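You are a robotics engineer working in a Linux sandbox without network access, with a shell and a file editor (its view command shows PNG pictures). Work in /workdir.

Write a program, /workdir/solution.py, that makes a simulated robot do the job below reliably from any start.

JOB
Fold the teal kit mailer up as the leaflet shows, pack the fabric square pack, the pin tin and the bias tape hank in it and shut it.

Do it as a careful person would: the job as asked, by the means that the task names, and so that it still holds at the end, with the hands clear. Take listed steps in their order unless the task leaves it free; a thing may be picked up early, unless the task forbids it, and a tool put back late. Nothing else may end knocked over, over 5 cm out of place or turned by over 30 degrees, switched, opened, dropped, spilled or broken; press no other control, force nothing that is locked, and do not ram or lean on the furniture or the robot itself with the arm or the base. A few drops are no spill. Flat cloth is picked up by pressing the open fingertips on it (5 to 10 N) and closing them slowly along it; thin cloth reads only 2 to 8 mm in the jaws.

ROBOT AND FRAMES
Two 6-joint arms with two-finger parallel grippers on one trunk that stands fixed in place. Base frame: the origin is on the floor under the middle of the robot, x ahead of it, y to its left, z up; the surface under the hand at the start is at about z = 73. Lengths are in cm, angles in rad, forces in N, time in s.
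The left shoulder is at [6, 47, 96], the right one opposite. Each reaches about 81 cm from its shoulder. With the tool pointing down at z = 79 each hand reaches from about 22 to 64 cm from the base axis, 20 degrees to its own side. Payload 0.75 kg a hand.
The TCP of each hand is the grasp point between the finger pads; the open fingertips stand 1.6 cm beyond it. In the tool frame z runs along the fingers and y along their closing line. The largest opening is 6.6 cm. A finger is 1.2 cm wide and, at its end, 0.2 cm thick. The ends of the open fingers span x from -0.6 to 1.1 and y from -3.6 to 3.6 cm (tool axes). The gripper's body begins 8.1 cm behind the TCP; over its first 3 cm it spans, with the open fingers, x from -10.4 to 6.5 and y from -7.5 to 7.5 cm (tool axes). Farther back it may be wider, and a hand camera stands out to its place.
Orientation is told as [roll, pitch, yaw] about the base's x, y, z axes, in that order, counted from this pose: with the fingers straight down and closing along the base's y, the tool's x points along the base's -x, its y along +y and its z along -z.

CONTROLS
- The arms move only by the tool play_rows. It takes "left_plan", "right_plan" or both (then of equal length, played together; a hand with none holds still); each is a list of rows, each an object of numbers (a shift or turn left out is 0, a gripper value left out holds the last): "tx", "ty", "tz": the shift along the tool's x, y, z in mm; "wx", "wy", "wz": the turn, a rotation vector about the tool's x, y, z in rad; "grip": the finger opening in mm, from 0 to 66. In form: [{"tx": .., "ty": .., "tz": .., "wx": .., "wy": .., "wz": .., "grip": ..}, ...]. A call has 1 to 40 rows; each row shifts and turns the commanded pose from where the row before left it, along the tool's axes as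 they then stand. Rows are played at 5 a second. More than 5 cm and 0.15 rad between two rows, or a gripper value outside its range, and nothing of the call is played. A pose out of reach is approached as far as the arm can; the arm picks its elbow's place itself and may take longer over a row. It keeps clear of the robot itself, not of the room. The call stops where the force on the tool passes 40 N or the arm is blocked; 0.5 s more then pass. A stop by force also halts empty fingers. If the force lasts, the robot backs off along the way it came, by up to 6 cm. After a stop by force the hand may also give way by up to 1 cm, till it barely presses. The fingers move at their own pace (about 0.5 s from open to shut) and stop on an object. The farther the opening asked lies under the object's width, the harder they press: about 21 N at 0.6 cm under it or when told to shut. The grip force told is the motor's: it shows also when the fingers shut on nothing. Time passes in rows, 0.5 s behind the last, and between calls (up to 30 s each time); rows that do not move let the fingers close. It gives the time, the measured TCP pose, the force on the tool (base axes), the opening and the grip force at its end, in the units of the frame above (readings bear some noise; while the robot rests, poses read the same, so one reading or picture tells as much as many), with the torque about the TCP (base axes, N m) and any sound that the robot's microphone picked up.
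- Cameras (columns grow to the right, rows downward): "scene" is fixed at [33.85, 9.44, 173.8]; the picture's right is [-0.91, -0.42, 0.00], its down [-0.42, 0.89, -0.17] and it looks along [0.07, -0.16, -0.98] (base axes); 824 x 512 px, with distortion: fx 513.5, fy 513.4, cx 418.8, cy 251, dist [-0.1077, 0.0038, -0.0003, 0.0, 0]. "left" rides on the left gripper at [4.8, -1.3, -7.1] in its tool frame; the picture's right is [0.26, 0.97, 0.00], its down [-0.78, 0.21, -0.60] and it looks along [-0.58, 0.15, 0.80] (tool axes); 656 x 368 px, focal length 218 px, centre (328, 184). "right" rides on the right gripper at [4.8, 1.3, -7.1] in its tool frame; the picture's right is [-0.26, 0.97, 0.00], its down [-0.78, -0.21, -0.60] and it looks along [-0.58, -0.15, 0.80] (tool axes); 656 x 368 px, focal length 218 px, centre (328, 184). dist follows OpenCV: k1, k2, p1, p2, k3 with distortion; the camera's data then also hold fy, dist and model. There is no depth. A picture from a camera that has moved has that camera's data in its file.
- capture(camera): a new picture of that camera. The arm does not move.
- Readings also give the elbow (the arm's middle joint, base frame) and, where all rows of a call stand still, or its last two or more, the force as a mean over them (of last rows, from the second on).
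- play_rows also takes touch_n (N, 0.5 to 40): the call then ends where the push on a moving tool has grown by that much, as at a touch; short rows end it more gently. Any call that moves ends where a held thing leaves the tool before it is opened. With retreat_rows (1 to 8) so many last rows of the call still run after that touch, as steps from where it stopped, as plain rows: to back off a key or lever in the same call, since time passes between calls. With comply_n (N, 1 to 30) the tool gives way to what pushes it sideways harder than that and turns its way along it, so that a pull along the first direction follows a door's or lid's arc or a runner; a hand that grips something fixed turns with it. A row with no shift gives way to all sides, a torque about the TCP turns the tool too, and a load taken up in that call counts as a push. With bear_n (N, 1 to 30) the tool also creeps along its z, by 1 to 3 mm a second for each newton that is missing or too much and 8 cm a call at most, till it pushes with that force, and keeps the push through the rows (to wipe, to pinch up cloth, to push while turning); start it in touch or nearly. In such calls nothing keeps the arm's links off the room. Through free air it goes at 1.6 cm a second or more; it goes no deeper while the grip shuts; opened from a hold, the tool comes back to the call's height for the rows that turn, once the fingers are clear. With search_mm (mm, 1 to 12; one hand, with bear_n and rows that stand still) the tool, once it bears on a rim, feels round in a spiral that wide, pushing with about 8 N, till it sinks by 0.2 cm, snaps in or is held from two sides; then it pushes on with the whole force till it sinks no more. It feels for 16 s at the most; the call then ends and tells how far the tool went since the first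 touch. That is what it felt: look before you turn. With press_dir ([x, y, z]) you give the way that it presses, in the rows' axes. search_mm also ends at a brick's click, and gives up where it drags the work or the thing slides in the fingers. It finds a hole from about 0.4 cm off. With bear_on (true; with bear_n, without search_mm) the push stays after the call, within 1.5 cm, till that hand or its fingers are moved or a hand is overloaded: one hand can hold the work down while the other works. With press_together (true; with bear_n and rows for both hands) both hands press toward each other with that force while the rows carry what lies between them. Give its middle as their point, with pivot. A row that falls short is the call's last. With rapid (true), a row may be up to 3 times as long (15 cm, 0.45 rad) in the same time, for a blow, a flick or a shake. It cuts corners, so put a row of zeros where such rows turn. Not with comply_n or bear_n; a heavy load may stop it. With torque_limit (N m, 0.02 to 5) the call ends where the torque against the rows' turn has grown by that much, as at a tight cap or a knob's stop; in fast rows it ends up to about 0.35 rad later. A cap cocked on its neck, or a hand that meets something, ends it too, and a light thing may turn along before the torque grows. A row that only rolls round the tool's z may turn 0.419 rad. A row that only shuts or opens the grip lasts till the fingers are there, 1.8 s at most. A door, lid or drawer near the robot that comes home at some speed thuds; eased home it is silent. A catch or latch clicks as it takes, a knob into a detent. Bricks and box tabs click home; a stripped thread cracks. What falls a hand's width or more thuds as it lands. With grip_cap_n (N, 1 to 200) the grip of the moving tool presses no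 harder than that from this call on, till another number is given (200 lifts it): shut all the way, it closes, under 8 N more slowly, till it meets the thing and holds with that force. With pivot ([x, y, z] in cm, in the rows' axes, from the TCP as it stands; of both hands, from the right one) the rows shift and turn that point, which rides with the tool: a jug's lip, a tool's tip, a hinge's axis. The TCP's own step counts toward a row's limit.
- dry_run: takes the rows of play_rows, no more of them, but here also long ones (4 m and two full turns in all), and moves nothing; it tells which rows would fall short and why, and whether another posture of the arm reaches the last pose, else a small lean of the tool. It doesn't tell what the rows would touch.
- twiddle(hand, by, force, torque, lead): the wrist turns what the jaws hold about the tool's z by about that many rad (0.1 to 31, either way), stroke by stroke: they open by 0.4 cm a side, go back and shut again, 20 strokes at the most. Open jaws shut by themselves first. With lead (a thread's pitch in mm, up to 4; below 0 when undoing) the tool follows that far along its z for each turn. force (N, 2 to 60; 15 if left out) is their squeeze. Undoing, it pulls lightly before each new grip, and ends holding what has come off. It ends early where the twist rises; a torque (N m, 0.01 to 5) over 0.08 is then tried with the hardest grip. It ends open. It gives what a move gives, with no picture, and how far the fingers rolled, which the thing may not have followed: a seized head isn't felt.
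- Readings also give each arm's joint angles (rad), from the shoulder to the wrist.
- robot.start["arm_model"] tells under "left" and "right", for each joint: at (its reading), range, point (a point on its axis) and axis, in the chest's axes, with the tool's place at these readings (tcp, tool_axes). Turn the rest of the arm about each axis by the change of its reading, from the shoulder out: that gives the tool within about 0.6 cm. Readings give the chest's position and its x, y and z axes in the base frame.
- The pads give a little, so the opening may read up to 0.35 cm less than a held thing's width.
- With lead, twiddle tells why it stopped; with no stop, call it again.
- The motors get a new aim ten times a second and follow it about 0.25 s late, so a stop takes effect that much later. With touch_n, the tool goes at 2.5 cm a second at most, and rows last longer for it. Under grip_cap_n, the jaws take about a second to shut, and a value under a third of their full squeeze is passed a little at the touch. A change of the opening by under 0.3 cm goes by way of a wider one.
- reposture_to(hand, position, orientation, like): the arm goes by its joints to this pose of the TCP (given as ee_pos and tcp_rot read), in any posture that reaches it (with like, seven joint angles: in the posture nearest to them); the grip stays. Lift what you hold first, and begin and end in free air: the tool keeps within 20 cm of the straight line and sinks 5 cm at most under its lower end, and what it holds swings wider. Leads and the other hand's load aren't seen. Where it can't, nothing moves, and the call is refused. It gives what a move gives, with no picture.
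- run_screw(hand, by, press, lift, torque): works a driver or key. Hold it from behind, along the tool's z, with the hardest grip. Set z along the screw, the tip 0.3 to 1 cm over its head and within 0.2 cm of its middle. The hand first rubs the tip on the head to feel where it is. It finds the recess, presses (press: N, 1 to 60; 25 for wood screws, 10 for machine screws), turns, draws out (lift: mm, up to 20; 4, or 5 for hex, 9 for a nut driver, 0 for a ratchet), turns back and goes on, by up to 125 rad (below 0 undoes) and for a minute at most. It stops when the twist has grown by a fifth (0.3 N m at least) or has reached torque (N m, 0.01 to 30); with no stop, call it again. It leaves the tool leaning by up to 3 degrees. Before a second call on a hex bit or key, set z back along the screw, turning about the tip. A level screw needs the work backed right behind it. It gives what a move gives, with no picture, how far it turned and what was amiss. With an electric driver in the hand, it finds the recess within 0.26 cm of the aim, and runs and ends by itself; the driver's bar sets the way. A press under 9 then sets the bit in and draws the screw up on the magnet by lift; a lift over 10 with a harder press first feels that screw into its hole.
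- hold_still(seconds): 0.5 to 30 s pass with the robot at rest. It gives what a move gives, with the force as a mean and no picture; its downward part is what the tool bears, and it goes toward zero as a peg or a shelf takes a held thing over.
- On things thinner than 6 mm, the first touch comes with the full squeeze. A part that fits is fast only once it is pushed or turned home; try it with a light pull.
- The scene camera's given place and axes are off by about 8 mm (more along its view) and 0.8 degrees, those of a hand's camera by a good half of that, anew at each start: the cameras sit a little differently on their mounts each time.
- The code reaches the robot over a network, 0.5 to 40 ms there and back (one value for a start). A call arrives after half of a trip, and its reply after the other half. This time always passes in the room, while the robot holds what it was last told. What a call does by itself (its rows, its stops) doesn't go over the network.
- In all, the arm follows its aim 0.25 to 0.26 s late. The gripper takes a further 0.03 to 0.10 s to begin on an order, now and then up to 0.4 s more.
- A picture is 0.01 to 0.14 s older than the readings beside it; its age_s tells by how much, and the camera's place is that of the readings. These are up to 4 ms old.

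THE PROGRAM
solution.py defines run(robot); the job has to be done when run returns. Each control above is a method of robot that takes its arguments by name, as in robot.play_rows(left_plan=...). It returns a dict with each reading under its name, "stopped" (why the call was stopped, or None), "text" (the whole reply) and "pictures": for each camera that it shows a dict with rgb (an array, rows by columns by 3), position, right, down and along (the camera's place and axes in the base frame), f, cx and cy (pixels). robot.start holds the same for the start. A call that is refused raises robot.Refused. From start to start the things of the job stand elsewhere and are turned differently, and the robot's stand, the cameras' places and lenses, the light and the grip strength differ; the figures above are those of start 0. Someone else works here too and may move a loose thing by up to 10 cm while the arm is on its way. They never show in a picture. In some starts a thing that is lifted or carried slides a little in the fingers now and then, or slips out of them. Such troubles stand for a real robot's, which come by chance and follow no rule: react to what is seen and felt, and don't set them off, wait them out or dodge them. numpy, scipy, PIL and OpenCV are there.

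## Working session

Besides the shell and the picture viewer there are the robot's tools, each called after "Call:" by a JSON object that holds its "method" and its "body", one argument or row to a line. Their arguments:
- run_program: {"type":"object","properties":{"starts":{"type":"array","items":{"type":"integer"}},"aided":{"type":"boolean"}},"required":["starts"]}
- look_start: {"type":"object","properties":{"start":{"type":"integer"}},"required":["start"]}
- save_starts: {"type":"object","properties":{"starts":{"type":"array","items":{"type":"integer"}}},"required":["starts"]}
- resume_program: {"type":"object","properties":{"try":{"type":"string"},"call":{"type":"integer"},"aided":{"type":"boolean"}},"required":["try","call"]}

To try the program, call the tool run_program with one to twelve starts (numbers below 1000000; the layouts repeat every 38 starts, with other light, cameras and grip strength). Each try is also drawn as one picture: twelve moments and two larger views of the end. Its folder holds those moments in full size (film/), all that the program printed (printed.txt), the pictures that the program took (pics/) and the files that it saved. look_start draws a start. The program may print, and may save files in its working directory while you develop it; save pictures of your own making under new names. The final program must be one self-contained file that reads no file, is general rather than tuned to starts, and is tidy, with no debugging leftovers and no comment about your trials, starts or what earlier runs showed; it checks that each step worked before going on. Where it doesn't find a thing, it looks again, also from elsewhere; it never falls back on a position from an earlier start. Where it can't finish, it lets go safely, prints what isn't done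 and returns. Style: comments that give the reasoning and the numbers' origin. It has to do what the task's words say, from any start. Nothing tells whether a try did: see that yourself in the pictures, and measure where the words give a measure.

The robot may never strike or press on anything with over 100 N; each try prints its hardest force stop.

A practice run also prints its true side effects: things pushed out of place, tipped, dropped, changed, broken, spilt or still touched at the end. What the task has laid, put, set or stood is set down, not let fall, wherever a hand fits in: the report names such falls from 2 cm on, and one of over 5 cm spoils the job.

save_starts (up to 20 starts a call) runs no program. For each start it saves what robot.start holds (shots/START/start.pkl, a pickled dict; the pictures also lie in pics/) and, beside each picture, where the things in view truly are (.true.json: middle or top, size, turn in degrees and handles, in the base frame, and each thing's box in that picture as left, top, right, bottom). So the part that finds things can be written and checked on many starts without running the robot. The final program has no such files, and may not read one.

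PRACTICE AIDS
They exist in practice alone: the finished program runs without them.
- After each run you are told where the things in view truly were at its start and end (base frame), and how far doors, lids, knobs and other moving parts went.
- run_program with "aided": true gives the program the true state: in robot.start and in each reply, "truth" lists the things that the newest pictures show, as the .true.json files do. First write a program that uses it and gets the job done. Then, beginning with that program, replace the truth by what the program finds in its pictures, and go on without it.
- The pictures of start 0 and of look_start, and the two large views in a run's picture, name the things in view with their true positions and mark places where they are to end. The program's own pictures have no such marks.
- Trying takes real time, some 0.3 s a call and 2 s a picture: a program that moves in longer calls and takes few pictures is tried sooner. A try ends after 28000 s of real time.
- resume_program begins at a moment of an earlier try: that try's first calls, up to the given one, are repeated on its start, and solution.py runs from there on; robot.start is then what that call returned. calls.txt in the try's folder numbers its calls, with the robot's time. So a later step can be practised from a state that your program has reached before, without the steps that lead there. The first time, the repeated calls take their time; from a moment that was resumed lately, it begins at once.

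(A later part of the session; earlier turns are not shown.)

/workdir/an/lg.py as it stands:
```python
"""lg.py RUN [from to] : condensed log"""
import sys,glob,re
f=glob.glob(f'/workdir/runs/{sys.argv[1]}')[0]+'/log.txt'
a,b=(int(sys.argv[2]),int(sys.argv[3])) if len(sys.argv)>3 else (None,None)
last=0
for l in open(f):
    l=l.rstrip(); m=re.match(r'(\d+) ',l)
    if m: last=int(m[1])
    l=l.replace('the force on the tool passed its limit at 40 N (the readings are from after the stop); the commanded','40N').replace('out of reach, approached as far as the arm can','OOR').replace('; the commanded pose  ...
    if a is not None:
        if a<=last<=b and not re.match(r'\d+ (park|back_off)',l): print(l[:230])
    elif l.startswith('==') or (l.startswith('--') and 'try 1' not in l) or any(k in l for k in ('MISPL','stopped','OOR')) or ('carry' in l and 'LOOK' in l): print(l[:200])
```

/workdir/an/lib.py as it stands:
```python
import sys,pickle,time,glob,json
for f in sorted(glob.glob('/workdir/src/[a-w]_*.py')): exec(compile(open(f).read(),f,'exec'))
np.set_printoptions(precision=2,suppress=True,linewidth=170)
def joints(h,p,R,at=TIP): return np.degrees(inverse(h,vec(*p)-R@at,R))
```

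```bash
cd /workdir && cat src/h_fold.py src/k_main.py
```

```text
# ---------------------------------------------------------------- folding the flat panels

def rest_after(peak):
    """Where a crease comes to rest after being bent to this angle, as measured on ears and walls."""
    return max(0., .6 * (peak - 16.5))


def foresee(rig, *outcomes):
    """Tell the next look what a move may lead to. It may also have changed nothing."""
    rig.outcomes = [*outcomes, {name: rig.tracker.angle(name) for name in outcomes[0]}]


def graze(rig, way, name, flat, gap=0.):
    """The waypoint whose working finger, with its tip over this point of a panel, lies against its outer face."""
    point, axes = spot(rig, name, (*flat, 0), way.folds)
    depth = np.arange(0, 6.6, .1)[:, None]
    edges = np.vstack([np.hstack([k * (.55 + .34 * depth), sign * (.2 + .4 * depth), -depth])
                       for k in (1, -1) for sign in ((np.sign(way.at[1]), 0) if way.at[1] else (1, -1))])
    edges = edges @ way.axes.T @ axes
    over = ((edges + (*flat, 0)) @ RIM_NORMALS[INDEX[name]].T - RIM_OFFSETS[INDEX[name]]).max(1) < 0
    aside = unit(axes[:, 2] - (axes[:, 2] @ way.axes[:, 2]) * way.axes[:, 2])
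    return way.but(point=point - edges[over | (np.tile(depth[:, 0], 4) == 0), 2].max() * axes[:, 2] - gap * aside)


def bend(rig, side, make_ways, seconds, outcome):
    """Take a panel out to its peak and back. Card creeps: a crease that is held there a while springs back less."""
    rig.reach(side, make_ways()[0][0])
    rig.look(side)
    out, back = make_ways()
    foresee(rig, outcome)
    rig.move(side, *out, step=1.2)
    rig.wait(seconds)
    rig.move(side, *back, step=1.2, free=True)
    rig.look('scene', side)


# For each panel that is lifted off the table: where along its crease, how wide it is there, the hand's tilt, and
# the hands that may do it with their attitudes (yaw, du). Beyond that tilt the finger's back would meet the table.
LIFTS = {'left inner': (0, 5.97, 52, {'right': (0, -8), 'left': (0, 0)}), 'right inner': (0, 5.97, 52, {'right': (0, 0)}),
         'right wing': (18.3, 5.37, 45, {'right': (0, -5)}), 'front': (-4, 6.2, 52, {'right': (90, 0)})}


def lift(rig, name):
    """Raise a panel that lies flat or nearly so. One fingertip presses just behind the crease, the other finger
    closes on the panel's cut edge, and the hand tilts about the crease. Friction takes the edge along."""
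    (along, width, tilt, hands), panel, start = LIFTS[name], PANELS[INDEX[name]], rig.tracker.angle(name)
    ajar, width = start > 10, width * cosd(start)
    span = min(OPEN, width + .6 - .1 * ajar)
    # On a flat panel the outer tip must reach down to the table; an edge that is ajar stands higher on its pad.
    level = 0. if ajar else -np.degrees(CARD / span)

    def tilted(side, angle, height=0., out=0.):
        upright = attitude(*hands[side])
        point = panel.hinge + along * np.abs(panel.axis) + (out - .7) * panel.outward + (CARD / 2 + height) * Z
        return Way(point + tip_drop(upright) * Z, turn(panel.axis, angle) @ upright, span,
                   finger(-np.sign(upright[:, 1] @ panel.outward), span), -14 * Z)

    # The jaws are hardly wider than the panel. So the outer tip lands 0.6 cm beyond the edge while the inner
    # one hovers, and sweeps inward lightly till it meets the edge.
    landing = (2 * level, .35 + .2 * ajar, 1.3 + .3 * ajar + width - span)
    side = list(hands)[arrange(rig, *([(side, tilted(side, *row)) for row in (landing, *zip(between(level, tilt, 9)))]
                                      for side in hands))]
    land = tilted(side, *landing).but(push=-3 * (not ajar) * Z)
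    sweep = tilted(side, *landing[:2]).but(push=-3 * (not ajar) * (Z + panel.outward))
    release(rig)
    rig.reach(side, drawn_back(land, 1.5 + width * sind(start)))
    rig.look(side)
    rig.move(side, drawn_back(land, .6), free=True)
    rig.move(side, land, sweep, sweep, step=.3)
    # If the tip has stuck on the table, it is pressed down where it is: dragging it would only wedge it.
    down = tilted(side, level, out=np.clip((rig.where(side, land.at, meant=False)[0] - sweep.point) @ panel.outward, 0, .6))
    rig.move(side, drawn_back(down, 0), down, step=.3)
    for squeeze in (12,) if ajar else (9, 12, 15):  # the least that draws the tip to the edge; more would pop it over
        rig.move(side, *[down.but(grip=SHUT)] * 5, grip_cap_n=squeeze)
        if rig.width(side) < span - .3:
            break
    inner = np.sign(down.at[1])
    at = finger(inner, rig.width(side))
    pivot, back = rig.where(side, at)[0], rest_after(start + tilt) - start + 5
    if rig.width(side) > width - .8:  # narrower, the finger has missed the edge
        foresee(rig, {name: start + 16})
        rig.move(side, *[tilted(side, angle).but(point=pivot, grip=SHUT, at=at)
                         for angle in (*between(level, tilt, 5), *between(tilt, back, 10))], grip_cap_n=squeeze)
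    end = Way(pivot, rig.where(side)[1], OPEN, finger(inner, OPEN))
    rig.move(side, drawn_back(end, .3), drawn_back(end, .3), drawn_back(end, 5), grip_cap_n=200, free=True)
    rig.look('scene', side)


def swing_lid(rig, peak, seconds):
    """The back wall has no free edge, so the right hand pinches the raised wing and takes wall and lid up as one."""
    side, angle = 'right', rig.tracker.angle
    flat = angle('back') < 15
    way = partial(on_wing, rig, side, slant=10 if flat else 30)

    # Level with the table the hand must lean down to the wing. Past upright it bends the wing back, which
    # leaves that straight enough for the side flap to pass it.
    def carried(back):
        return way(back, np.interp(back, (0, 70, 135), (42, 15, -13)))

    # From the table, the lower fingertip slides in under the wing, which ends at v = -13.
    scoop = [way(0, 44, grip=OPEN).but(point=(18.5, v, z)) for v, z in ((-15.5, 4), (-13.8, .35), (-11.8, .35))]
    ways = (scoop if flat else []) + [carried(back) for back in between(angle('back') + 5, peak, 30)]
    arrange(rig, [('left', hold_way(rig, 'left', 'flap')), *((side, need) for need in ways)])
    hold(rig, {'left': 'flap'})
    rig.reach(side, scoop[0] if flat else way(angle('back'), angle('right wing'), grip=4, out=8, below=2))
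    rig.look(side)
    start, wing, rest = angle('back'), 44 if flat else angle('right wing'), rest_after(peak) + 5
    if flat:
        rig.move(side, *scoop, *(way(1, wing, grip=grip, below=grip / 4) for grip in (5, 3.5, 2, 1)), step=1)
    else:
        rig.move(side, *(way(start, wing, grip=grip, out=out, below=grip / 2)
                         for grip, out in ((4, 7), (4, 3.3), (2, 3.3))), step=1.2)
    rig.move(side, *[way(start + 1, wing)] * 3)
    check_pinch(rig, side, 'wing')
    rig.tracker.expect({'right wing': 22 if flat else 6}, 7)
    rig.tracker.expect({'lid': angle('lid')}, 2)
    foresee(rig, {'back': rest})
    rig.move(side, *map(carried, between(start + 5, peak, 7)), step=1.5)
    rig.wait(seconds)
    rig.move(side, *map(carried, between(peak, rest, 10)), step=2)
    let_go(rig, side, 5)
    rig.look('scene', side)


def push_ways(rig, side, name, table, grip, sign, planned=True):
    """A fingertip goes behind a panel, takes it round to a peak angle and lets it come back: two lists of waypoints.
    Each row of the table gives an angle, the point of the panel, and the hand's attitude."""
    start, peak = rig.tracker.angle(name), table[-1, 0]
    rest = max(start, rest_after(peak))
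    out = [(start, 1.), *((angle, 0.) for angle in between(start, peak, 12))]
    steps = [*out, *((angle, 0.) for angle in between(peak, rest, 20)[1:]), (rest, 1.)]
    rows = [[np.interp(angle, table[:, 0], column) for column in table.T[1:]] for angle, _ in steps]

    def grazing(ways):
        return [graze(rig, way, name, row[:2], gap) for way, row, (_, gap) in zip(ways, rows, steps)]

    ways = grazing([Way((0, 0, 0), attitude(*row[2:]), grip, finger(sign, grip), folds={name: angle}, touching=(name,))
                    for (angle, _), row in zip(steps, rows)])
    ways = grazing(rig.plan(side, ways)) if planned else ways
    return [drawn_back(ways[0], 4), *ways[:len(out)]], [*ways[len(out):], drawn_back(ways[-1], 5)]


def push_round(rig, side, name, kind, table, seconds, grip=SHUT, sign=0):
    """Overbend a panel with a fingertip while the other hand has this kind of hold."""
    ways, other = partial(push_ways, rig, side, name, np.array(table, float), grip, sign), OTHER[side]
    out = ways(planned=False)[0]
    arrange(rig, [(other, hold_way(rig, other, kind)), *((side, out[k]) for k in (0, 1, len(out) // 2, -1))])
    hold(rig, {other: kind})
    bend(rig, side, ways, seconds, {name: rest_after(table[-1][0]) + 5})


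def stand_front_wall(rig):
    """Only 20 s at 154 degrees, nearly flat on the base, leave the wall upright enough for its ears to be trapped."""
    push_round(rig, 'right', 'front', 'flap', [(35, -10.9, -2.5, 90, 0, -10), (90, -10.3, -2.5, 90, -5, -10),
                                               (154, -10.3, -2.5, 90, -18, -10)], 20, grip=3.6, sign=1)
    rig.tracker.expect({'left front ear': -10, 'right front ear': -10}, 3)  # the side flaps have bent them back


def fold_ear(rig, side, wall):
    """The hand leans outward and turns with the ear, which keeps its rail clear of the lid."""
    s = SIDES[side]
    table = {'front': [(0, -9, 13, -90, -8, 35), (70, -9, 13, -70, -5, 35), (150, -9, 13, -35, 8, 35)],
             'back': [(0, 6.7, 13.1, -90, 27, 35), (50, 6.7, 13.1, -70, 18, 35), (80, 7.5, 13.1, -55, 0, 38),
                      (135, 7.7, 13.1, -55, -22, 35)]}[wall]
    push_round(rig, side, f'{side} {wall} ear', 'wall', np.multiply(table, (1, 1, s, s, 1, s)), 8)


# ---------------------------------------------------------------- the rolled side walls

class Roll:
    """A side flap is a chain of three panels: outer wall, top strip and inner wall. It is rolled over the ears
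    till the inner wall's tabs click into the base. Angles come in that order."""
    RAISED, CREASED, CURLED, LATCHED = (47, 0, 15), (52, 57, 17), (55, 58, 55), (90, 80, 100)

    def __init__(self, rig, side):
        self.rig, self.side, self.other, self.s = rig, side, OTHER[side], SIDES[side]
        self.names = tuple(f'{side} {part}' for part in ('outer', 'top', 'inner'))

    def angles(self):
        return [self.rig.tracker.angle(name) for name in self.names]

    def folds(self, angles):
        return dict(zip(self.names, angles))

    def axes(self, lean, slant=-7):
        """Leaning outward. Near upright the hand slants forward, to keep its camera mount in front of the lid."""
        return turn(X, -self.s * lean) @ turn(Y, np.interp(lean, (-3, 16, 30, 50), (-21, -7, -7, slant))) @ attitude()

    def way(self, angles, distance, lean, grip, sign=0, height=0., slant=-7):
        """A fingertip at this distance down the inner wall and this height off its middle plane."""
        point = spot(self.rig, self.names[2], (-.4, self.s * (16.4 + distance), CARD / 2 + height), self.folds(angles))[0]
        return Way(point, self.axes(lean, slant), grip, finger(sign, grip))

    def pressing(self, angles, distance, lean, press=0., gap=0.):
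        """The back of the shut fingers on the inner wall's back."""
        way = self.way(angles, distance, lean, SHUT).but(folds=self.folds(angles), push=press * vec(0, -.5 * self.s, -1))
        return graze(self.rig, way, self.names[2], (-.4, self.s * (16.4 + distance)), gap)

    def fork(self, angles, distance, lean, along, room):
        """One fingertip on the inner wall's back, the other finger this far behind the outer wall."""
        way = self.way(angles, distance, lean, WIDE, -self.s).but(folds=self.folds(angles))
        way = graze(self.rig, way, self.names[2], (along, self.s * (16.4 + distance)))
        corners = [spot(self.rig, name, (0, self.s * v, CARD / 2), way.folds)[0]
                   for name, v in zip(self.names, (9.3, 15.65, 16.4))]
        profile = (np.vstack([np.linspace(*corners[:2], 60), corners[2]]) - way.point) * [0, 1, 1]
        widths = self.s * profile[profile @ way.axes[:, 2] < 0] @ way.axes[:, 1]
        grip = min(widths.max(initial=0) + CARD / 2 + room, OPEN)
        return way.but(grip=grip, at=finger(-self.s, grip))

    def squeezed(self, lean):
        """Both walls between the fingers, the inner fingertip low."""
        return Way((-.9, self.s * (8.35 + (1.05 - 5.1 * sind(lean)) / 2), 1.4), self.axes(lean), SHUT)

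    def raise_ways(self):
        outer, top, inner = self.angles()
        start, rest = max(38, outer + top + inner), rest_after(88) + 5

        def pinched(angle, grip=SHUT, distance=3.6):
            total = max(start, np.interp(angle, (0, 50, 88), (38, 68, 78)))
            return self.way((angle, 0, total - angle), distance, 90 - total, grip, slant=4)

        fork = self.way((outer, top, inner), 4, 90 - start, 3.4, self.s, -1.2, slant=4)
        return ([drawn_back(fork, 4), fork, *(pinched(outer + 3, grip) for grip in (2, 1, SHUT, SHUT)),
                 *map(pinched, between(outer + 8, 88, 10))],
                [*map(pinched, between(88, rest, 15)), *[pinched(rest, 3.)] * 2, pinched(rest, 3., 8.5)])

    def crease_ways(self):
        now = self.angles()
        return [self.pressing(*row) for row in (
            (now, 1.7, 52, 0, 2), (now, 1.7, 52, 0, .3), ((68, 0, 27), 1.6, 56), ((87, 3, 40), 1.5, 60, 1),
            ((90, 15, 60), 1.5, 62, 2), ((90, 25, 72), 1.5, 62, 5), ((90, 55, 45), 1.5, 62, 10), ((90, 88, 12), 1.5, 62, 14))]

    def close_ways(self):
        outer = min(self.angles()[0] + 6, 70)
        return [self.fork(*row) for row in (
            ((outer, 60, 100 - outer), 4, 50, -2.6, .7), ((72, 60, 42), 3.7, 40, -2.6, 0), ((90, 60, 42), 3.2, 27, -2.6, .1),
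            ((90, 72, 55), 3, 16, -2.6, .1), ((90, 80, 72), 3.3, 6, -2.4, .1), ((90, 84, 76), 4.4, -2, -1.6, .1),
            ((90, 85, 80), 5.2, -5, -.9, .1))]

    def raise_flap(self):
        """Pinch the inner wall and carry the outer wall up by it."""
        rig, out = self.rig, self.raise_ways()[0]
        arrange(rig, [(self.other, hold_way(rig, self.other, 'wall')), *((self.side, way) for way in out[:2] + out[6:])])
        hold(rig, {self.other: 'wall'})
        bend(rig, self.side, self.raise_ways, 8, self.folds(self.RAISED))

    def hold_lid(self):
        """With the back wall held upright, its ear stays low enough for the flap to roll over it."""
        ways = (self.pressing((90, 88, 12), 1.5, 62), self.fork((90, 60, 42), 3.2, 27, -2.6, .1), self.squeezed(-8))
        arrange(self.rig, [(self.other, on_lid(self.rig, self.other, 93, -14)), *((self.side, way) for way in ways)])
        hold(self.rig, {self.other: 'lid'})

    def crease(self):
        """The strip's crease is still stiff. The fingers' backs lay the inner wall level and drag the strip over."""
        rig, side = self.rig, self.side
        self.hold_lid()
        rig.move(self.other, on_lid(rig, self.other, 90, -8, 10), step=1)  # the flap has to pass the lid's wing
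        rig.tracker.expect({'back': 86, 'lid': -2}, 3)
        rig.reach(side, self.crease_ways()[0])
        rig.look(side)
        ways = self.crease_ways()
        foresee(rig, self.folds((55, 3, 10)))
        rig.creep(side, ways[:-3])
        if abs(rig.where(side, meant=False)[0] - ways[-4].point)[1] > 1.1:  # the flap alone holds it back by half that
            raise Setback(f'the {side} flap has snagged')
        foresee(rig, self.folds(self.CREASED))
        rig.move(self.other, on_lid(rig, self.other, 92, 0, 10))
        rig.creep(side, ways[-3:])
        rig.wait(8)
        rig.move(side, *(self.pressing(*row) for row in (
            ((88, 55, 40), 1.5, 62), ((70, 52, 35), 1.5, 56), ((50, 50, 30), 1.5, 52, 0, 2))), step=1.2, free=True)
        rig.look(side)

    def close(self):
        """Fork the flap, stand the outer wall up and draw the inner wall down inside; then squeeze and press
        till the tabs click. The other hand bends the lid back, out of the way of this hand's camera mount."""
        rig, side = self.rig, self.side
        if rig.arms[self.other].hold != 'lid':
            self.hold_lid()
        rig.move(self.other, on_lid(rig, self.other, 93, -14, 14), step=1)
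        rig.tracker.expect({'back': 90, 'lid': -11}, 4)
        rig.reach(side, drawn_back(self.close_ways()[0], 4.5))
        rig.look(side)
        ways, clicks = self.close_ways(), rig.clicks
        foresee(rig, self.folds(self.CURLED), self.folds(self.LATCHED))
        rig.creep(side, ways[:5])
        rig.move(self.other, on_lid(rig, self.other, 100, -17, 10), step=.3)
        rig.creep(side, ways[5:])
        rig.move(side, *[self.squeezed(-5)] * 4)
        miss = (rig.where(side, meant=False)[0] - self.squeezed(-5).point) * Y
        for lean in (-5, -8, -11, -14):  # leaning inward draws the inner wall's foot out toward its slots
            way = shifted(self.squeezed(lean), *miss)
            rig.move(side, way.but(push=-14 * Z))
            if rig.clicks > clicks:
                rig.outcomes = rig.outcomes[1::-1]
                break
        rig.move(side, shifted(way, 0, 0, .4), *[shifted(way.but(grip=4, axes=self.axes(-4)), 0, 0, .6)] * 3,
                 Way(way.point + vec(-1, .5 * self.s, 7)), step=1, free=True)
        release(rig)
        rig.look('scene', side)
        if self.angles()[2] > 90 and self.angles()[0] > 84:
            rig.tracker.lock({**self.folds(self.LATCHED), f'{side} front ear': 90, f'{side} back ear': 90})


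# ---------------------------------------------------------------- the job

TRIES = 8


def find_mailer(rig):
    for view in rig.lookouts():
        for _ in range(2):  # the silhouette of upright panels changes with the place
            rig.tracker.search_pose(view, np.arange(-80, 61, 4))
        if rig.fit([view], 0):
            return
    raise Setback('the mailer is not to be seen')


def calibrate(rig):
    """Each hand views the flat blank from four unlike attitudes, which tells the tracker its joints' errors."""
    middle = rig.tracker.frame()[0]
    for side, s in SIDES.items():
        for offset, (yaw, du, dv) in (((2, 12, 11), (0, 0, 35)), ((6, 10, 7), (70, 0, 10)),
                                      ((4, 14, 6), (-80, -10, 35)), ((3, 14, 6), (0, 15, 0))):
            way = Way(middle + vec(*offset) * (1, s, 1), attitude(s * yaw, du, s * dv), OPEN)
            while overreach(side, way.tcp(), way.axes)[-1] > -.5:
                way = shifted(way, *unit((shoulder(side) - way.point) * (1, 1, 0)))
            rig.travel(side, rig.local(way))
            rig.look(side, slip=0)
        rig.park(side)


def survey(rig, items):
    find_mailer(rig)
    rig.nearest = max(24, rig.tracker.pose()[0] - 7.5)  # the table's edge leaves that much room in front of the blank
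    calibrate(rig)
    map_room(rig, rig.view('scene'), items)
    rig.calibrated = True


def back_off(rig):
    """Open both hands and draw them back along their fingers."""
    for side in sorted(SIDES, key=lambda side: rig.arms[side].hold is not None):
        try:
            rig.arms[side].relax()
            rig.move(side, Way(rig.where(side)[0]), grip_cap_n=200)
            let_go(rig, side)
        except Setback:  # the way back is barred, so go up
            with suppress(Setback):
                rig.move(side, Way(rig.where(side)[0] + 6 * Z, grip=4.))


def recover(rig, items):
    """After a setback, find everything anew. If the mailer hasn't moved, a doubt about its place was groundless."""
    before, rig.wary = rig.tracker.pose(), True
    if rig.outcomes:  # the move may have been cut short half-way
        rig.outcomes.append({name: (angle + rig.tracker.angle(name)) / 2 for name, angle in rig.outcomes[0].items()})
    back_off(rig)
    find_mailer(rig)
    rig.wary = np.abs(rig.tracker.pose() - before) @ (1, 1, .2) > 1.5
    map_room(rig, rig.view('scene'), items)


def job(rig, items):
    """The steps in the leaflet's order: what each is for, how to tell that it is done, and how to do it.
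    The inner walls are eased up first, while there is room beside them; they would later lie under the ears."""
    def bent(name, least):
        return lambda: rig.tracker.angle(name) > least

    def folded(side):
        roll = Roll(rig, side)
        return [(f'raise the {side} flap', bent(f'{side} outer', 35), roll.raise_flap),
                (f'crease the {side} flap', bent(f'{side} top', 35), roll.crease),
                (f'lock the {side} wall', bent(f'{side} inner', 95), roll.close)]

    def lifted(name, least=26):
        return f'lift the {name} panel', bent(name, least), partial(lift, rig, name)

    return [('find the mailer', lambda: rig.calibrated, partial(survey, rig, items)),
            lifted('left inner'), lifted('right inner'), lifted('right wing', 22),
            ('lift the back wall', bent('back', 22), partial(swing_lid, rig, 78, 5)),
            lifted('front'),
            ('stand the back wall up', bent('back', 76), partial(swing_lid, rig, 146, 20)),
            ('stand the front wall up', bent('front', 77), partial(stand_front_wall, rig)),
            *((f'fold the {side} {wall} ear in', bent(f'{side} {wall} ear', 55), partial(fold_ear, rig, side, wall))
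              for side in SIDES for wall in ('back', 'front')),
            *folded('right'), *folded('left'),
            *((f'pack the {item.name}', lambda item=item: item.packed, partial(pack, rig, item, items)) for item in items),
            ('shut the lid', lambda: bent('lid', 84)() and bent('tuck', 70)(), partial(shut, rig))]


def attempt(rig, items, done, action):
    """Try one step till it is seen to be done. Returns whether it is."""
    upset = False
    for _ in range(TRIES):
        try:
            if upset:
                recover(rig, items)
            upset = False
            if not done():
                action()
            if done():
                rig.wary = True
                return True
        except (Setback, rig.robot.Refused) as setback:
            print('Setback:', setback)
            upset = True
    return False


def make_items():
    return [Item('fabric square pack', 'yellow', (5.1, 5.1, 1.7), 1.7),
            Item('pin tin', 'red', (6.6, 4, 1.6), 1.),
            Item('bias tape hank', 'blue', (7.8, 3.8, 1.6), 1.6)]


def finish(rig):
    for side in SIDES:
        try:
            release(rig)
            rig.park(side)
        except (Setback, rig.robot.Refused):
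            back_off(rig)


def run(robot):
    rig, items = Rig(robot), make_items()
    steps = job(rig, items)
    for number, (_, done, action) in enumerate(steps):
        if not attempt(rig, items, done, action):
            back_off(rig)
            print('Not done:', '; '.join(step[0] for step in steps[number:]))
            break
    else:
        print('The mailer is folded, packed and shut.')
    finish(rig)
```

```bash
cd /workdir && for s in 59 68 75; do echo "#### $s"; cat runs/082_start$s/printed.txt | head; python an/lg.py 082_start$s | cut -c1-200 | grep -vE "^--|carry" | head -60; done; cat an/dry.py
```

```text
#### 59
 0 1x2 2x2 3x3 4 5x2 6 7 8 9 10 11 12 13 14 15 16 17 18 19 20 21x3 DONE
== find the mailer call 0 t 0.0
== lift the left inner panel call 22 t 54.6
== lift the right inner panel call 63 t 147.0
== lift the right wing panel call 85 t 199.2
== lift the back wall call 133 t 300.3
== lift the front panel call 169 t 382.7
== stand the back wall up call 208 t 474.7
== stand the front wall up call 223 t 538.3
== fold the left back ear in call 234 t 586.4
== fold the left front ear in call 254 t 645.1
== fold the right back ear in call 265 t 674.2
== fold the right front ear in call 277 t 715.5
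== raise the right flap call 284 t 738.1
== crease the right flap call 309 t 816.9
== lock the right wall call 329 t 867.2
== raise the left flap call 348 t 890.1
== crease the left flap call 363 t 947.4
== lock the left wall call 387 t 1007.8
397 close:1478 r 5.8,-8.0,10.9 e 0.7,-0.8,0.2 F 12,1,1 g0.20 stopped in row 1 (left hand): the held thing left the tool |43.2,-8.0,5.0,0.0,0.0| LO=89 L=-4
== pack the fabric square pack call 407 t 1032.7
== pack the pin tin call 437 t 1115.6
== pack the bias tape hank call 453 t 1156.7
== shut the lid call 469 t 1197.7
#### 68
 0 1x2 2x2 3x2 4 5x2 6 7 8 9 10 11 12 13 14 15 16 17 18 19 20 21x3(453reach) DONE
== find the mailer call 0 t 0.0
== lift the left inner panel call 22 t 54.8
== lift the right inner panel call 58 t 147.8
== lift the right wing panel call 78 t 199.6
== lift the back wall call 98 t 246.3
== lift the front panel call 127 t 315.4
== stand the back wall up call 164 t 405.1
== stand the front wall up call 180 t 469.8
== fold the left back ear in call 187 t 509.9
== fold the left front ear in call 203 t 562.8
== fold the right back ear in call 214 t 592.9
== fold the right front ear in call 230 t 638.7
== raise the right flap call 237 t 660.7
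== crease the right flap call 244 t 686.4
== lock the right wall call 273 t 759.5
283 close:1478 l 6.2,7.6,10.4 e 1.1,0.4,-0.3 F 9,-10,-2 g0.18 stopped in row 3 (right hand): the held thing left the tool |33.6,-23.2,6.0,0.1,0.0| L=1
== raise the left flap call 293 t 785.7
== crease the left flap call 313 t 849.4
== lock the left wall call 337 t 911.7
== pack the fabric square pack call 356 t 935.8
== pack the pin tin call 384 t 998.8
== pack the bias tape hank call 408 t 1056.4
== shut the lid call 432 t 1116.4
453 turn_wings_in:1744 l -0.9,8.2,9.8 e 0.6,-0.0,0.6 F 0,-1,7 g0.30 right hand OOR: row 1 (row 1: joint 6 at its end (1 is at the shoulder); short by 0.8 cm and 0.08 right hand OOR: row 1 (row 1: join
#### 75
 0(3pose2.0,0.6,0.3) 1x2 2x2 3x2 4 5x2 6 7 8 9 10 11 12 13 14 15 16 17 18 19 20 21x3 DONE
== find the mailer call 0 t 0.0
== lift the left inner panel call 22 t 55.1
== lift the right inner panel call 63 t 152.4
== lift the right wing panel call 83 t 200.0
== lift the back wall call 103 t 248.3
== lift the front panel call 132 t 318.1
== stand the back wall up call 167 t 405.8
== stand the front wall up call 182 t 470.4
== fold the left back ear in call 189 t 510.6
== fold the left front ear in call 209 t 568.9
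== fold the right back ear in call 228 t 613.1
== fold the right front ear in call 244 t 661.3
== raise the right flap call 251 t 684.1
== crease the right flap call 272 t 753.1
== lock the right wall call 292 t 799.0
== raise the left flap call 311 t 822.6
== crease the left flap call 322 t 871.5
== lock the left wall call 346 t 934.8
== pack the fabric square pack call 364 t 957.6
== pack the pin tin call 388 t 1017.6
== pack the bias tape hank call 421 t 1095.4
== shut the lid call 447 t 1161.4
"""Kinematic harness: runs the job with ideal arms and card on the saved layouts; reports what lacks reach or room."""
from lib import *
import os
PARTS = ['f+'] * 18 + ['f-'] * 18 + ['rail'] * 10 + ['cam', 'mount', 'stalk'] + ['wrist'] * 3 + ['load'] + ['arm'] * 3
class R0:
    class Refused(Exception): pass
def truth(i):
    T={}
    for c in ('scene','left','right'):
        for t in json.load(open(f'../shots/{i}/pics/000_{c}.true.json'))['things']: T.setdefault(t['name'],t)
    return T
class Fake(Rig):
    def __init__(s,i):
        r=R0(); r.start=pickle.load(open(f'../shots/{i}/start.pkl','rb')); super().__init__(r); s.T=truth(i); s.w={'left':6.6,'right':6.6}; s.bad={}; s.t=0; s.calls=0; s.moves=[]
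    def wait(s,sec): s.t+=sec
    def note(s,k,x):
        if x>0:
            f=sys._getframe(2); n=[]
            while f.f_code.co_name in('move','creep','play','reach','travel','both'): n.append(f.f_code.co_name); f=f.f_back
            if 'reach' in n and os.environ.get('FAST'): return
            k=f"{k}@{f.f_code.co_name}:{f.f_lineno}{'r' if 'reach' in n else 't' if 'travel' in n else ''}"
            s.bad[k]=max(s.bad.get(k,0),x)
    def play(s,paths,step=3.,free=False,frame=None,**o):
        frame=frame or s.tracker.frame(); n=0; s.calls+=1
        for h,ways in paths.items():
            a=s.arms[h]; st=a.expand(ways,frame,step); n=max(n,len(st))
            for k,todo in enumerate(st):
                g0=a.goal; a.row(*todo); tcp,axes=todo[:2]
                ov=overreach(h,tcp,axes)
                for j in range(6): s.note(f'{h[0]}j{j+1}',ov[j]-(.8 if j not in(2,4) else 2))
                s.note(h[0]+'span',ov[6]-.6); s.note(h[0]+'jump',np.abs(a.goal-g0).max()-.45)
                sp=arm_spheres(h,tcp,axes,max(a.grip,0),0)
                for name,b in s.things.items():
                    if name==getattr(s,'cur',None): continue
                    d=sp[:,3]-b.distance(sp[:,:3])-(.3 if name=='plate' else 0); 
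                    if name=='tray' and getattr(s,'cur',None): continue
                    s.note(f'{h[0]}{PARTS[d.argmax()]}-{name[:4]}',d.max()-.05)
                if free and step>2:
                    d=(sp[:,3]-panel_distances(s.tracker.placed(),sp[:,:3])); i,j=np.unravel_index(d.argmax(),d.shape)
                    if PARTS[j][0]!='f' and PARTS[j]!='load': s.note(f'{h[0]}{PARTS[j]}-{PANELS[i].name}',d.max())
                    o2=s.arms[OTHER[h]]; so=arm_spheres(o2.side,*o2.pose(),o2.grip); s.note('arms',(sp[:,3][:,None]+so[:,3]-cdist(sp[:,:3],so[:,:3])).max())
            if a.goal[4]<0: s.note(h[0]+'FLIP',9); a.goal=inverse(h,*forward(h,a.goal)[:2]); a.aim=a.goal
            a.read=a.goal; s.w[h]=a.grip if a.grip>0 else s.shutw
        s.t+=n*.2+.5
        if 'grip_cap_n' not in o and any(abs(w.push[2]+14)<.01 and abs(w.point[2]-1.4)<.1 for ws in paths.values() for w in ws): s.clicks+=1
    shutw=.3
    def width(s,h): return s.w[h]
    def view(s,c): return type('V',(),{'name':c})()
    def fit(s,views,slip):
        if s.outcomes: s.tracker.expect(s.outcomes[0],1)
        s.outcomes=[]; return True
def see(self,rig,view,tolerance=0):
    t=rig.T[self.name]
    if getattr(rig,'held',None)==self.name:
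        p,R=rig.arms[view.name].pose(); o,B=rig.tracker.frame(); self.rel=rig.slot
        self.place=vec(*(o+B@self.rel)[:2],rig.tracker.pose()[2])
    else: self.place=vec(*t['centre'][:2],t['yaw'])
    rig.things[self.name]=Block.around(self.corners(), 0, 0, 2.1, loose=True); return True
def slid(rig,side,item,lean): rig.held=item.name; rig.slot=rig.where(side)[0]*(1,1,0)+(.8,.6,0); return TIP
_carry=carry
def carry(rig,pose,press):
    a=rig.tracker.pose(); _carry(rig,pose,press); rig.tracker.state[Tracker.PLACE]=pose
    if np.any(a!=pose): rig.moves.append(('2' if all(k.hold for k in rig.arms.values()) else '')+str(pose.round().astype(int).tolist())); [rig.note('slide-'+k,-b.distance(put(np.linspace(a,pose,9),outline(rig.tracker.angles()))).min()) for k,b in rig.things.items()]
_cg=choose_grasp
def choose_grasp(rig,item,sides):
    r=_cg(rig,item,sides)
    if len(sides)>1: rig.moves.append(f'{r[0][0].upper()}{r[2]}')
    return r
import lib; lib.slid=slid; lib.carry=carry; lib.choose_grasp=choose_grasp
if os.environ.get('FAST'):
    _rf=Planner.refine; Planner.refine=lambda s,ways: ways if any(w.loose for w in ways) else _rf(s,ways)
def go(i,verbose=False):
    rig=Fake(i); items=make_items(); b=rig.T['teal kit mailer']; rig.tracker.state[Tracker.PLACE]=*b['centre'][:2],(b['yaw']+270)%360-180
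    Item.see=see; map_room(rig,View('scene',rig.robot.start,rig.whites['scene']),items); rig.nearest=max(24,b['centre'][0]-7.5)
    print(i,rig.tracker.pose(),[k for k in rig.things if k[:4] in('enve','leaf')]); t0=time.time()
    for h in SIDES: rig.park(h)
    calibrate(rig); rig.calibrated=True; out=''; moves=[]
    for name,done,act in job(rig,items)[:int(os.environ.get("LAST",99))]:
        rig.cur=name[9:] if name.startswith('pack') else None
        n=0
        while not done() and n<4:
            n+=1
            rig.shutw=.3 if not name.endswith('panel') else 5.9
            if rig.cur:
                _hold=hold
                it=next(k for k in items if k.name==rig.cur); rig.shutw=1.1
            try: act()
            except Setback as e: out+=f' SETBACK {e}'
        bad={k:x for k,x in rig.bad.items() if x>.25}
        moves+=[(name.split()[0][:2]+''.join(w[0] for w in name.split()[2:])+':' if rig.moves else '')+' '.join(str(m).replace(' ','') for m in rig.moves)]
        if bad or not done(): out+=f"\n   {name}: "+' '.join(f'{k}:{x:.1f}' for k,x in bad.items())+('' if done() else ' NOT DONE')
        rig.bad={}; rig.moves=[]
    print('  ',*filter(None,moves),out); print(f'   sim {rig.t:.0f}s calls {rig.calls} cpu {time.time()-t0:.0f}s')
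if __name__=='__main__':
    for i in map(int,sys.argv[1:]): go(i)
```

```bash
cd /workdir && cat src/d_arms.py
```

```text
# ---------------------------------------------------------------- moving

TIP = vec(.4, 0, 1.48)  # the middle between the fingertips' ends, as the hand cameras and touches show it
OPEN, SHUT = 6.6, 0.

# The soft joints, fitted to readings of free moves: how far each sags (rad) under a unit of the
# arm's own weight, its friction's dead band (rad), and how far it gives (rad per N cm).
SAG = vec(0, 8.4, 5.7, 28.6, 15.9, 25.7) / 1000
DEAD_BAND, DEAD_BAND_PER_SAG = vec(4.5, 0, 8.1, 3, 3.2, 7) / 1000, vec(0, .66, .15, 0, 0, 0)
GIVE = vec(5.5, 4.6, 4.6, 18, 15, 40) / 1e5


class Setback(Exception):
    """A step has gone wrong. It may be tried again after a fresh look."""


@dataclass
class Way:
    """A waypoint in the mailer's frame for the tool point `at`. Axes and grip (cm) left out stay as they are."""
    point: tuple
    axes: np.ndarray = None
    grip: float = None
    at: tuple = tuple(TIP)
    push: tuple = (0, 0, 0)                    # the force (N) that the point is to exert there
    folds: dict = field(default_factory=dict)  # crease angles that will have changed by then
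    touching: tuple = ()                       # panels that may lie against the working finger
    slack: float = 30.                         # by how many degrees the planner may readily turn the hand
    loose: bool = False                        # whether it may also shift the point

    def __post_init__(self):
        self.point, self.at, self.push = vec(*self.point), vec(*self.at), vec(*self.push)

    def but(self, **changes):
        return replace(self, **changes)

    def tcp(self):
        return self.point - self.axes @ self.at


class Arm:
    """Turns true tool poses into rows, making up for reading errors, sag and friction."""

    def __init__(self, side, reading, tracker):
        self.side, self.tracker = side, tracker
        self.read = self.goal = read_joints(side, reading)  # where the joints are, and are meant to be
        self.lag, self.push, self.grip = np.zeros(6), np.zeros(3), OPEN
        self.aim = self.goal - self.sag(self.goal)          # what the controller is believed to be told
        self.hold, self.load = None, 0.                     # how it holds the mailer; the radius of what it carries

    def pose(self, joints=None):
        """True TCP and tool axes at these readings (by default the ones meant)."""
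        return forward(self.side, (self.goal if joints is None else joints) + self.tracker.offsets(self.side))[:2]

    def sag(self, joints):
        _, tool, points, axes = forward(self.side, joints)
        levers = (np.outer([1.81, 1.81, 0, 0, 0, 0], points[2] - points[1])
                  + np.outer([1.28, 1.28, 1.28, 0, 0, 0], points[3] - points[2]) + tool @ vec(-1.5, 0, 10))
        return SAG * (axes * np.cross(levers, -Z)).sum(1) / 30

    def expand(self, ways, frame, step):
        """Even steps through the waypoints: TCP, axes, grip and push, in the base frame."""
        origin, basis = frame
        (tcp, axes), push, grip, steps, joints = self.pose(), self.push, self.grip, [], self.goal
        for way in ways:
            start, end = tcp + axes @ way.at, origin + basis @ way.point
            twist = np.zeros(3) if way.axes is None else rotvec_of(axes.T @ basis @ way.axes)
            grip = grip if way.grip is None else way.grip
            last = axes @ spin(twist)
            before, joints = joints, inverse(self.side, end - last @ way.at, last, joints)
            count = int(np.ceil(max(np.linalg.norm(end - start) / step - .05, np.linalg.norm(twist) / .115, .5,
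                                    np.linalg.norm(basis @ way.push - push) / 4, np.abs(joints - before).max() / .2)))
            for share in np.arange(1, count + 1) / count:
                now = axes @ spin(share * twist)
                steps.append((start + share * (end - start) - now @ way.at, now, grip,
                              push + share * (basis @ way.push - push)))
            tcp, axes, _, push = steps[-1]
        return steps

    def row(self, tcp, axes, grip, push):
        offsets = self.tracker.offsets(self.side)
        goal = inverse(self.side, tcp, axes, self.goal + offsets) - offsets
        sag = self.sag(goal)
        band = DEAD_BAND + DEAD_BAND_PER_SAG * np.abs(sag)
        # A joint trails by its dead band. At a reversal the command crosses that band six times as fast as
        # the joint is to move, so it neither dwells there nor jumps back and forth.
        _, _, points, joint_axes = forward(self.side, goal)
        levers = GIVE[:, None] * np.cross(joint_axes, tcp + axes @ TIP - points)
        lag = np.clip(self.lag - 6 * (goal - self.goal + levers @ (push - self.push)), -band, band)
        give = levers @ push
        aim = goal - sag - lag + give
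        (old, old_axes), (new, new_axes) = forward(self.side, self.aim)[:2], forward(self.side, aim)[:2]
        shift, twist = old_axes.T @ (new - old) * 10, rotvec_of(old_axes.T @ new_axes)
        excess = max(np.linalg.norm(shift) / 49, np.linalg.norm(twist) / .148)
        if excess > 1:  # over the limits of a row: the next one makes up for the rest
            shift, twist = shift / excess, twist / excess
            aim = inverse(self.side, old + old_axes @ shift / 10, old_axes @ spin(twist), aim)
        self.goal, self.aim, self.lag, self.push, self.grip = goal, aim, lag, push, grip
        return dict(zip(('tx', 'ty', 'tz', 'wx', 'wy', 'wz', 'grip'), map(float, (*shift, *twist, grip * 10))))

    def relax(self):
        """Mean to be just where the arm is, pushing nowhere, with every joint in the middle of its dead band."""
        self.goal, self.lag, self.push = self.read, np.zeros(6), np.zeros(3)

    def error(self):
        """Where the fingertips are, less where they are meant to be."""
        (tcp, axes), (goal, goal_axes) = self.pose(self.read), self.pose()
        return tcp - goal + (axes - goal_axes) @ TIP
```

```bash
cd /workdir && ls runs/082_start66 runs/082_start66/film; ls runs/082_start66/pics | head -8; head -c 1500 runs/082_start66/calls.txt; echo; cat src/x_dev.py; cat build.py; cat an/d1.txt an/d2.txt | wc -l
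```

```text
runs/082_start66:
calls.txt
film
film.png
fits.pkl
log.txt
marks.pkl
pics
printed.txt
solution.py
whites.pkl

runs/082_start66/film:
00_0s.png
01_100s.png
02_172s.png
03_339s.png
04_472s.png
05_608s.png
06_798s.png
07_895s.png
08_1023s.png
09_1129s.png
10_1298s.png
11_1401s.png
000_left.json
000_left.png
000_right.json
000_right.png
000_scene.json
000_scene.png
004_scene.json
004_scene.png
1 4.2 s play_rows
2 9.8 s play_rows
3 9.8 s capture
4 13.8 s play_rows
5 13.8 s capture
6 17.1 s play_rows
7 17.1 s capture
8 23.2 s play_rows
9 23.2 s capture
10 27.4 s play_rows
11 27.4 s capture
12 34.5 s play_rows
13 36.8 s play_rows
14 36.8 s capture
15 40.5 s play_rows
16 40.5 s capture
17 47.2 s play_rows
18 47.2 s capture
19 52.0 s play_rows
20 52.1 s capture
21 56.0 s play_rows
22 56.0 s capture
23 67.1 s play_rows
24 67.1 s capture
25 67.9 s play_rows
26 69.5 s play_rows
27 76.3 s play_rows
28 76.3 s capture
29 77.1 s play_rows
30 78.7 s play_rows
31 83.4 s play_rows
32 83.5 s capture
33 83.5 s capture
34 83.6 s capture
35 84.8 s play_rows
36 92.4 s play_rows
37 92.4 s capture
38 92.5 s capture
39 92.6 s capture
40 93.7 s play_rows
41 100.2 s play_rows
42 100.2 s capture
43 100.3 s capture
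44 100.4 s capture
45 101.4 s play_rows
46 103.2 s play_rows
47 103.9 s play_rows
48 105.6 s play_rows
49 110.2 s play_rows
50 118.2 s play_rows
51 118.3 s capture
52 118.6 s capture
53 129.3 s play_rows
54 129.3 s capture
55 130.4 s play_rows
56 131.9 s play_rows
57 139.3 s play_rows
58 139.3 s capture
59 140.2 s play_rows
60 141.7 s play_rows
61 144.3 s play_rows
62 144.3 s capture
63 144.4 s capture
64 144.4 s capture
65 145.5 s play_rows
66 152.1 s play_rows
67 152.1 s capture
68 152.2 s capture
69 152.3 s capture
70 153.3 s play_rows
71 159.6 s play_rows
72 161.7 s play_rows
73 168.7 s play_rows
74 171.7 s play_rows
75 171.7 s capture
76 172.6 s play_rows
77 174.3 s play_rows


# ================= development only
import pickle, base64, zlib, sys, time, traceback
np.set_printoptions(precision=2, suppress=True, linewidth=200)
LOG = open('log.txt', 'w')
def log(*a): print(*a, file=LOG, flush=True)
def abbr(n): return ''.join(w[0] for w in n.split()).upper()
def short(n): return n.replace('teal kit mailer', '').strip().replace('lid wing', 'wing').replace('outer wall', 'outer').replace('inner wall', 'inner').replace('wall top', 'top').replace(' wall', '').replace('tuck flap', 'tuck')
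def fm(v, n=1): return ','.join(f'{k:.{n}f}' for k in v)
def caller():
    f = sys._getframe(2)
    while f.f_code.co_name in ('move', 'creep', 'play', 'send', 'both', 'look', 'fit', 'view', '<listcomp>', 'travel', 'reach'): f = f.f_back
    return f'{f.f_code.co_name}:{f.f_lineno}'
class Counter:
    def __init__(s, robot): s.r = robot; s.n = 0; s.start = robot.start; s.Refused = robot.Refused
    def __getattr__(s, k):
        def f(**kw):
            r = getattr(s.r, k)(**kw); s.n += 1; return r
        return f
class Dev(Rig):
    def __init__(s, robot):
        robot.start.setdefault('pictures', {}); super().__init__(Counter(robot)); s.last_tr = {}; s.fits = []; s.saved = {}; s.flags = []; s.seen = []
    def save(s, number, items):
        d = (s.robot.n, number, s.tracker.state, s.tracker.cov.astype(np.float32), {h: {k: v for k, v in a.__dict__.items() if k != 'tracker'} for h, a in s.arms.items()},
             {k: b.__dict__ for k, b in s.things.items()}, {k: getattr(s, k) for k in ('nearest', 'outcomes', 'calibrated', 'wary', 'clicks', 'whites')} | {'free': s.tracker.free}, [(i.place, i.packed, i.span) for i in items])
        s.saved[s.robot.n] = (s.reply['t'], base64.b64encode(zlib.compress(pickle.dumps(d))).decode())
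    def load(s, text, items):
        s.robot.n, number, s.tracker.state, cov, arms, things, extra, its = pickle.loads(zlib.decompress(base64.b64decode(text)))
        s.tracker.cov = cov.astype(float) + 1e-7 * np.eye(len(cov))
        for h in SIDES: s.arms[h].__dict__.update(arms[h])
        for k, d in things.items(): s.things[k] = Block((0, 0, 0), (0, 0, 0)); s.things[k].__dict__.update(d)
        s.__dict__.update(extra); s.tracker.free = extra.get('free', s.tracker.free)
        for i, k in zip(items, its): i.place, i.packed, i.span = (*k, (0, 0))[:3]
        return number
    def dump(s):
        pickle.dump(s.saved, open('marks.pkl', 'wb')); pickle.dump((s.fits, s.seen), open('fits.pkl', 'wb')); pickle.dump(s.whites, open('whites.pkl', 'wb'))
    def truth(s, r):
        o = {}
        for t in r.get('truth') or []:
            n = short(t['name'])
            if 'now' in t: o[n] = t['now']
            elif n == '': o['box'] = vec(*t['centre'][:2], (t['yaw'] + 270) % 360 - 180, t['centre'][2] - 73.1, t['tilt'])
            elif n in ('pin tin', 'bias tape hank', 'fabric square pack'): o[n] = vec(*t['centre'], t['yaw'], t['tilt'])
        return o
    def tr(s, r):
        o = ''
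        for n, x in s.truth(r).items():
            d = np.abs(x - s.last_tr.get(n, 0))
            if n == 'box':
                if (d * [1, 1, .15, 1, .15]).max() > .16: o += f'|{fm(x)}| '; s.last_tr[n] = x
            elif np.ndim(x):
                if (d * [1, 1, 1, .1, .1]).max() > .3: o += f'{abbr(n)}<{fm(x)}> '; s.last_tr[n] = x
            elif d > 1.5: o += f'{abbr(n)}={x:.0f} '; s.last_tr[n] = x
        return o
    def take(s, r):
        super().take(r)
        s.notes = [l[:140] for l in r['text'].split('\n') if not any(k in l for k in ('ee_pos', 'tcp_rot', 'ft_force', 'moment', 'grip_w', 'finger_f', 'joint angles', 'joints allow', 'elbow:', 'chest', 'mean force', 'stops so far')) and not l.startswith('t: ')]
        s.pending = getattr(s, 'pending', []) + s.notes
        return r
    def play(s, paths, *a, **kw):
        try: super().play(paths, *a, **kw)
        finally:
            r = s.reply; B = s.tracker.frame()[1]; notes, s.pending = getattr(s, 'pending', []), []
            for h, w in paths.items():
                log(s.robot.n, caller(), h[0], fm(s.where(h, w[-1].at, False)[0]), 'e', fm(B.T @ s.arms[h].error()), 'F', fm(B.T @ vec(*r[h + '_ft_force']), 0), f"g{r[h + '_grip_width']:.2f}", *(['H', fm(B.T @ vec(*r[OTHER[h] + '_ft_force']), 0)] if s.arms[OTHER[h]].push.any() else []), *notes, s.tr(r))
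                if any('reach' in n for n in notes): s.flags.append(f'{s.robot.n}reach')
                notes = []
    def view(s, cam):
        r = s.robot.capture(camera=cam); v = View(cam, {**s.reply, **r}, s.whites[cam], cam in SIDES and s.arms[cam].push.any())
        v.n, v.truth = s.robot.n, s.truth(r); v.rec = (v.n, cam, {k: x for k, x in v.data.items() if k != 'rgb'}, v.joints, v.loaded, v.truth)
        s.seen.append((v.rec, s.tracker.state.copy(), caller())); return v
    def fit(s, views, slip):
        T = s.tracker; outcomes = s.outcomes; s.fits.append(([v.rec for v in views], T.state.copy(), T.cov.astype(np.float32), outcomes, slip, caller()))
        ok = super().fit(views, slip); tr = {}
        for v in views: tr.update(v.truth)
        off = {p.name: T.angle(p.name) - tr[p.name] for p in PANELS[1:] if p.name in tr and abs(T.angle(p.name) - tr[p.name]) > 3}
        e = T.pose() - tr['box'][:3] if 'box' in tr else np.zeros(3)
        log(s.robot.n, caller(), 'LOOK', *[v.name[0] + '(%.2f,%.2f)' % T.agreement(v) for v in views], 'ok' if ok else 'MISPLACED', fm(T.pose()), 'err', fm(e), *[f'{abbr(n)}:{T.angle(n):.0f}/{tr[n]:.0f}' for n in off], *[f'[{abbr(n)}={T.angle(n):.0f}]' for n in (outcomes or [{}])[0]], s.tr({'truth': None}))
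        if CHEAT and ok:
            for n, d in off.items():
                if abs(d) > CHEAT: T.expect({n: tr[n]}, 2); s.flags.append(f'{s.robot.n}{abbr(n)}{d:+.0f}')
        if ok and np.abs(e[:2]).max() > 1.3: s.flags.append(f'{s.robot.n}pose{fm(e)}')
        return ok
_attempt = attempt
def run(robot):
    rig, items = Dev(robot), make_items(); first = 0
    for t, text in CHECKPOINTS:
        if abs(t - robot.start['t']) < .3 and t > 0: first = rig.load(text, items)
    steps = job(rig, items); line = ''
    try:
        for number, (name, done, action) in list(enumerate(steps))[first:LAST]:
            rig.save(number, items); log('==', name, 'call', rig.robot.n, 't', rig.reply['t']); count = [0]
            def counted(): count[0] += 1; log('-- try', count[0], 'call', rig.robot.n); rig.save(number, items); action()
            ok = attempt(rig, items, done, counted)
            line += f" {number}{'x%d' % count[0] if count[0] != 1 else ''}{'(' + ' '.join(rig.flags[:4]) + ')' if rig.flags else ''}"; rig.flags = []
            if not ok: back_off(rig); line += ' NOT DONE ' + name; break
        else: rig.save(number + 1, items); line += ' DONE'
        finish(rig)
    except Exception: line += traceback.format_exc()[-600:]
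    finally: rig.dump(); print(line)
"""build.py [cheat=N] [last=N] [RUN/CALL ...] | final"""
import sys,glob,pickle
src=''.join(open(f).read() for f in sorted(glob.glob('/workdir/src/[a-w]_*.py')))
if 'final' not in sys.argv:
    o=dict(a.split('=') for a in sys.argv[1:] if '=' in a); cps=[]
    for a in sys.argv[1:]:
        if '/' in a:
            r,c=a.split('/'); cps.append(pickle.load(open(glob.glob(f'/workdir/runs/{r}*')[0]+'/marks.pkl','rb'))[int(c)])
    src+=f"CHEAT, LAST = {o.get('cheat',0)}, {o.get('last',99)}\nCHECKPOINTS = {cps!r}\n"+open('/workdir/src/x_dev.py').read()
compile(src,'s','exec'); open('/workdir/solution.py','w').write(src)
0
```

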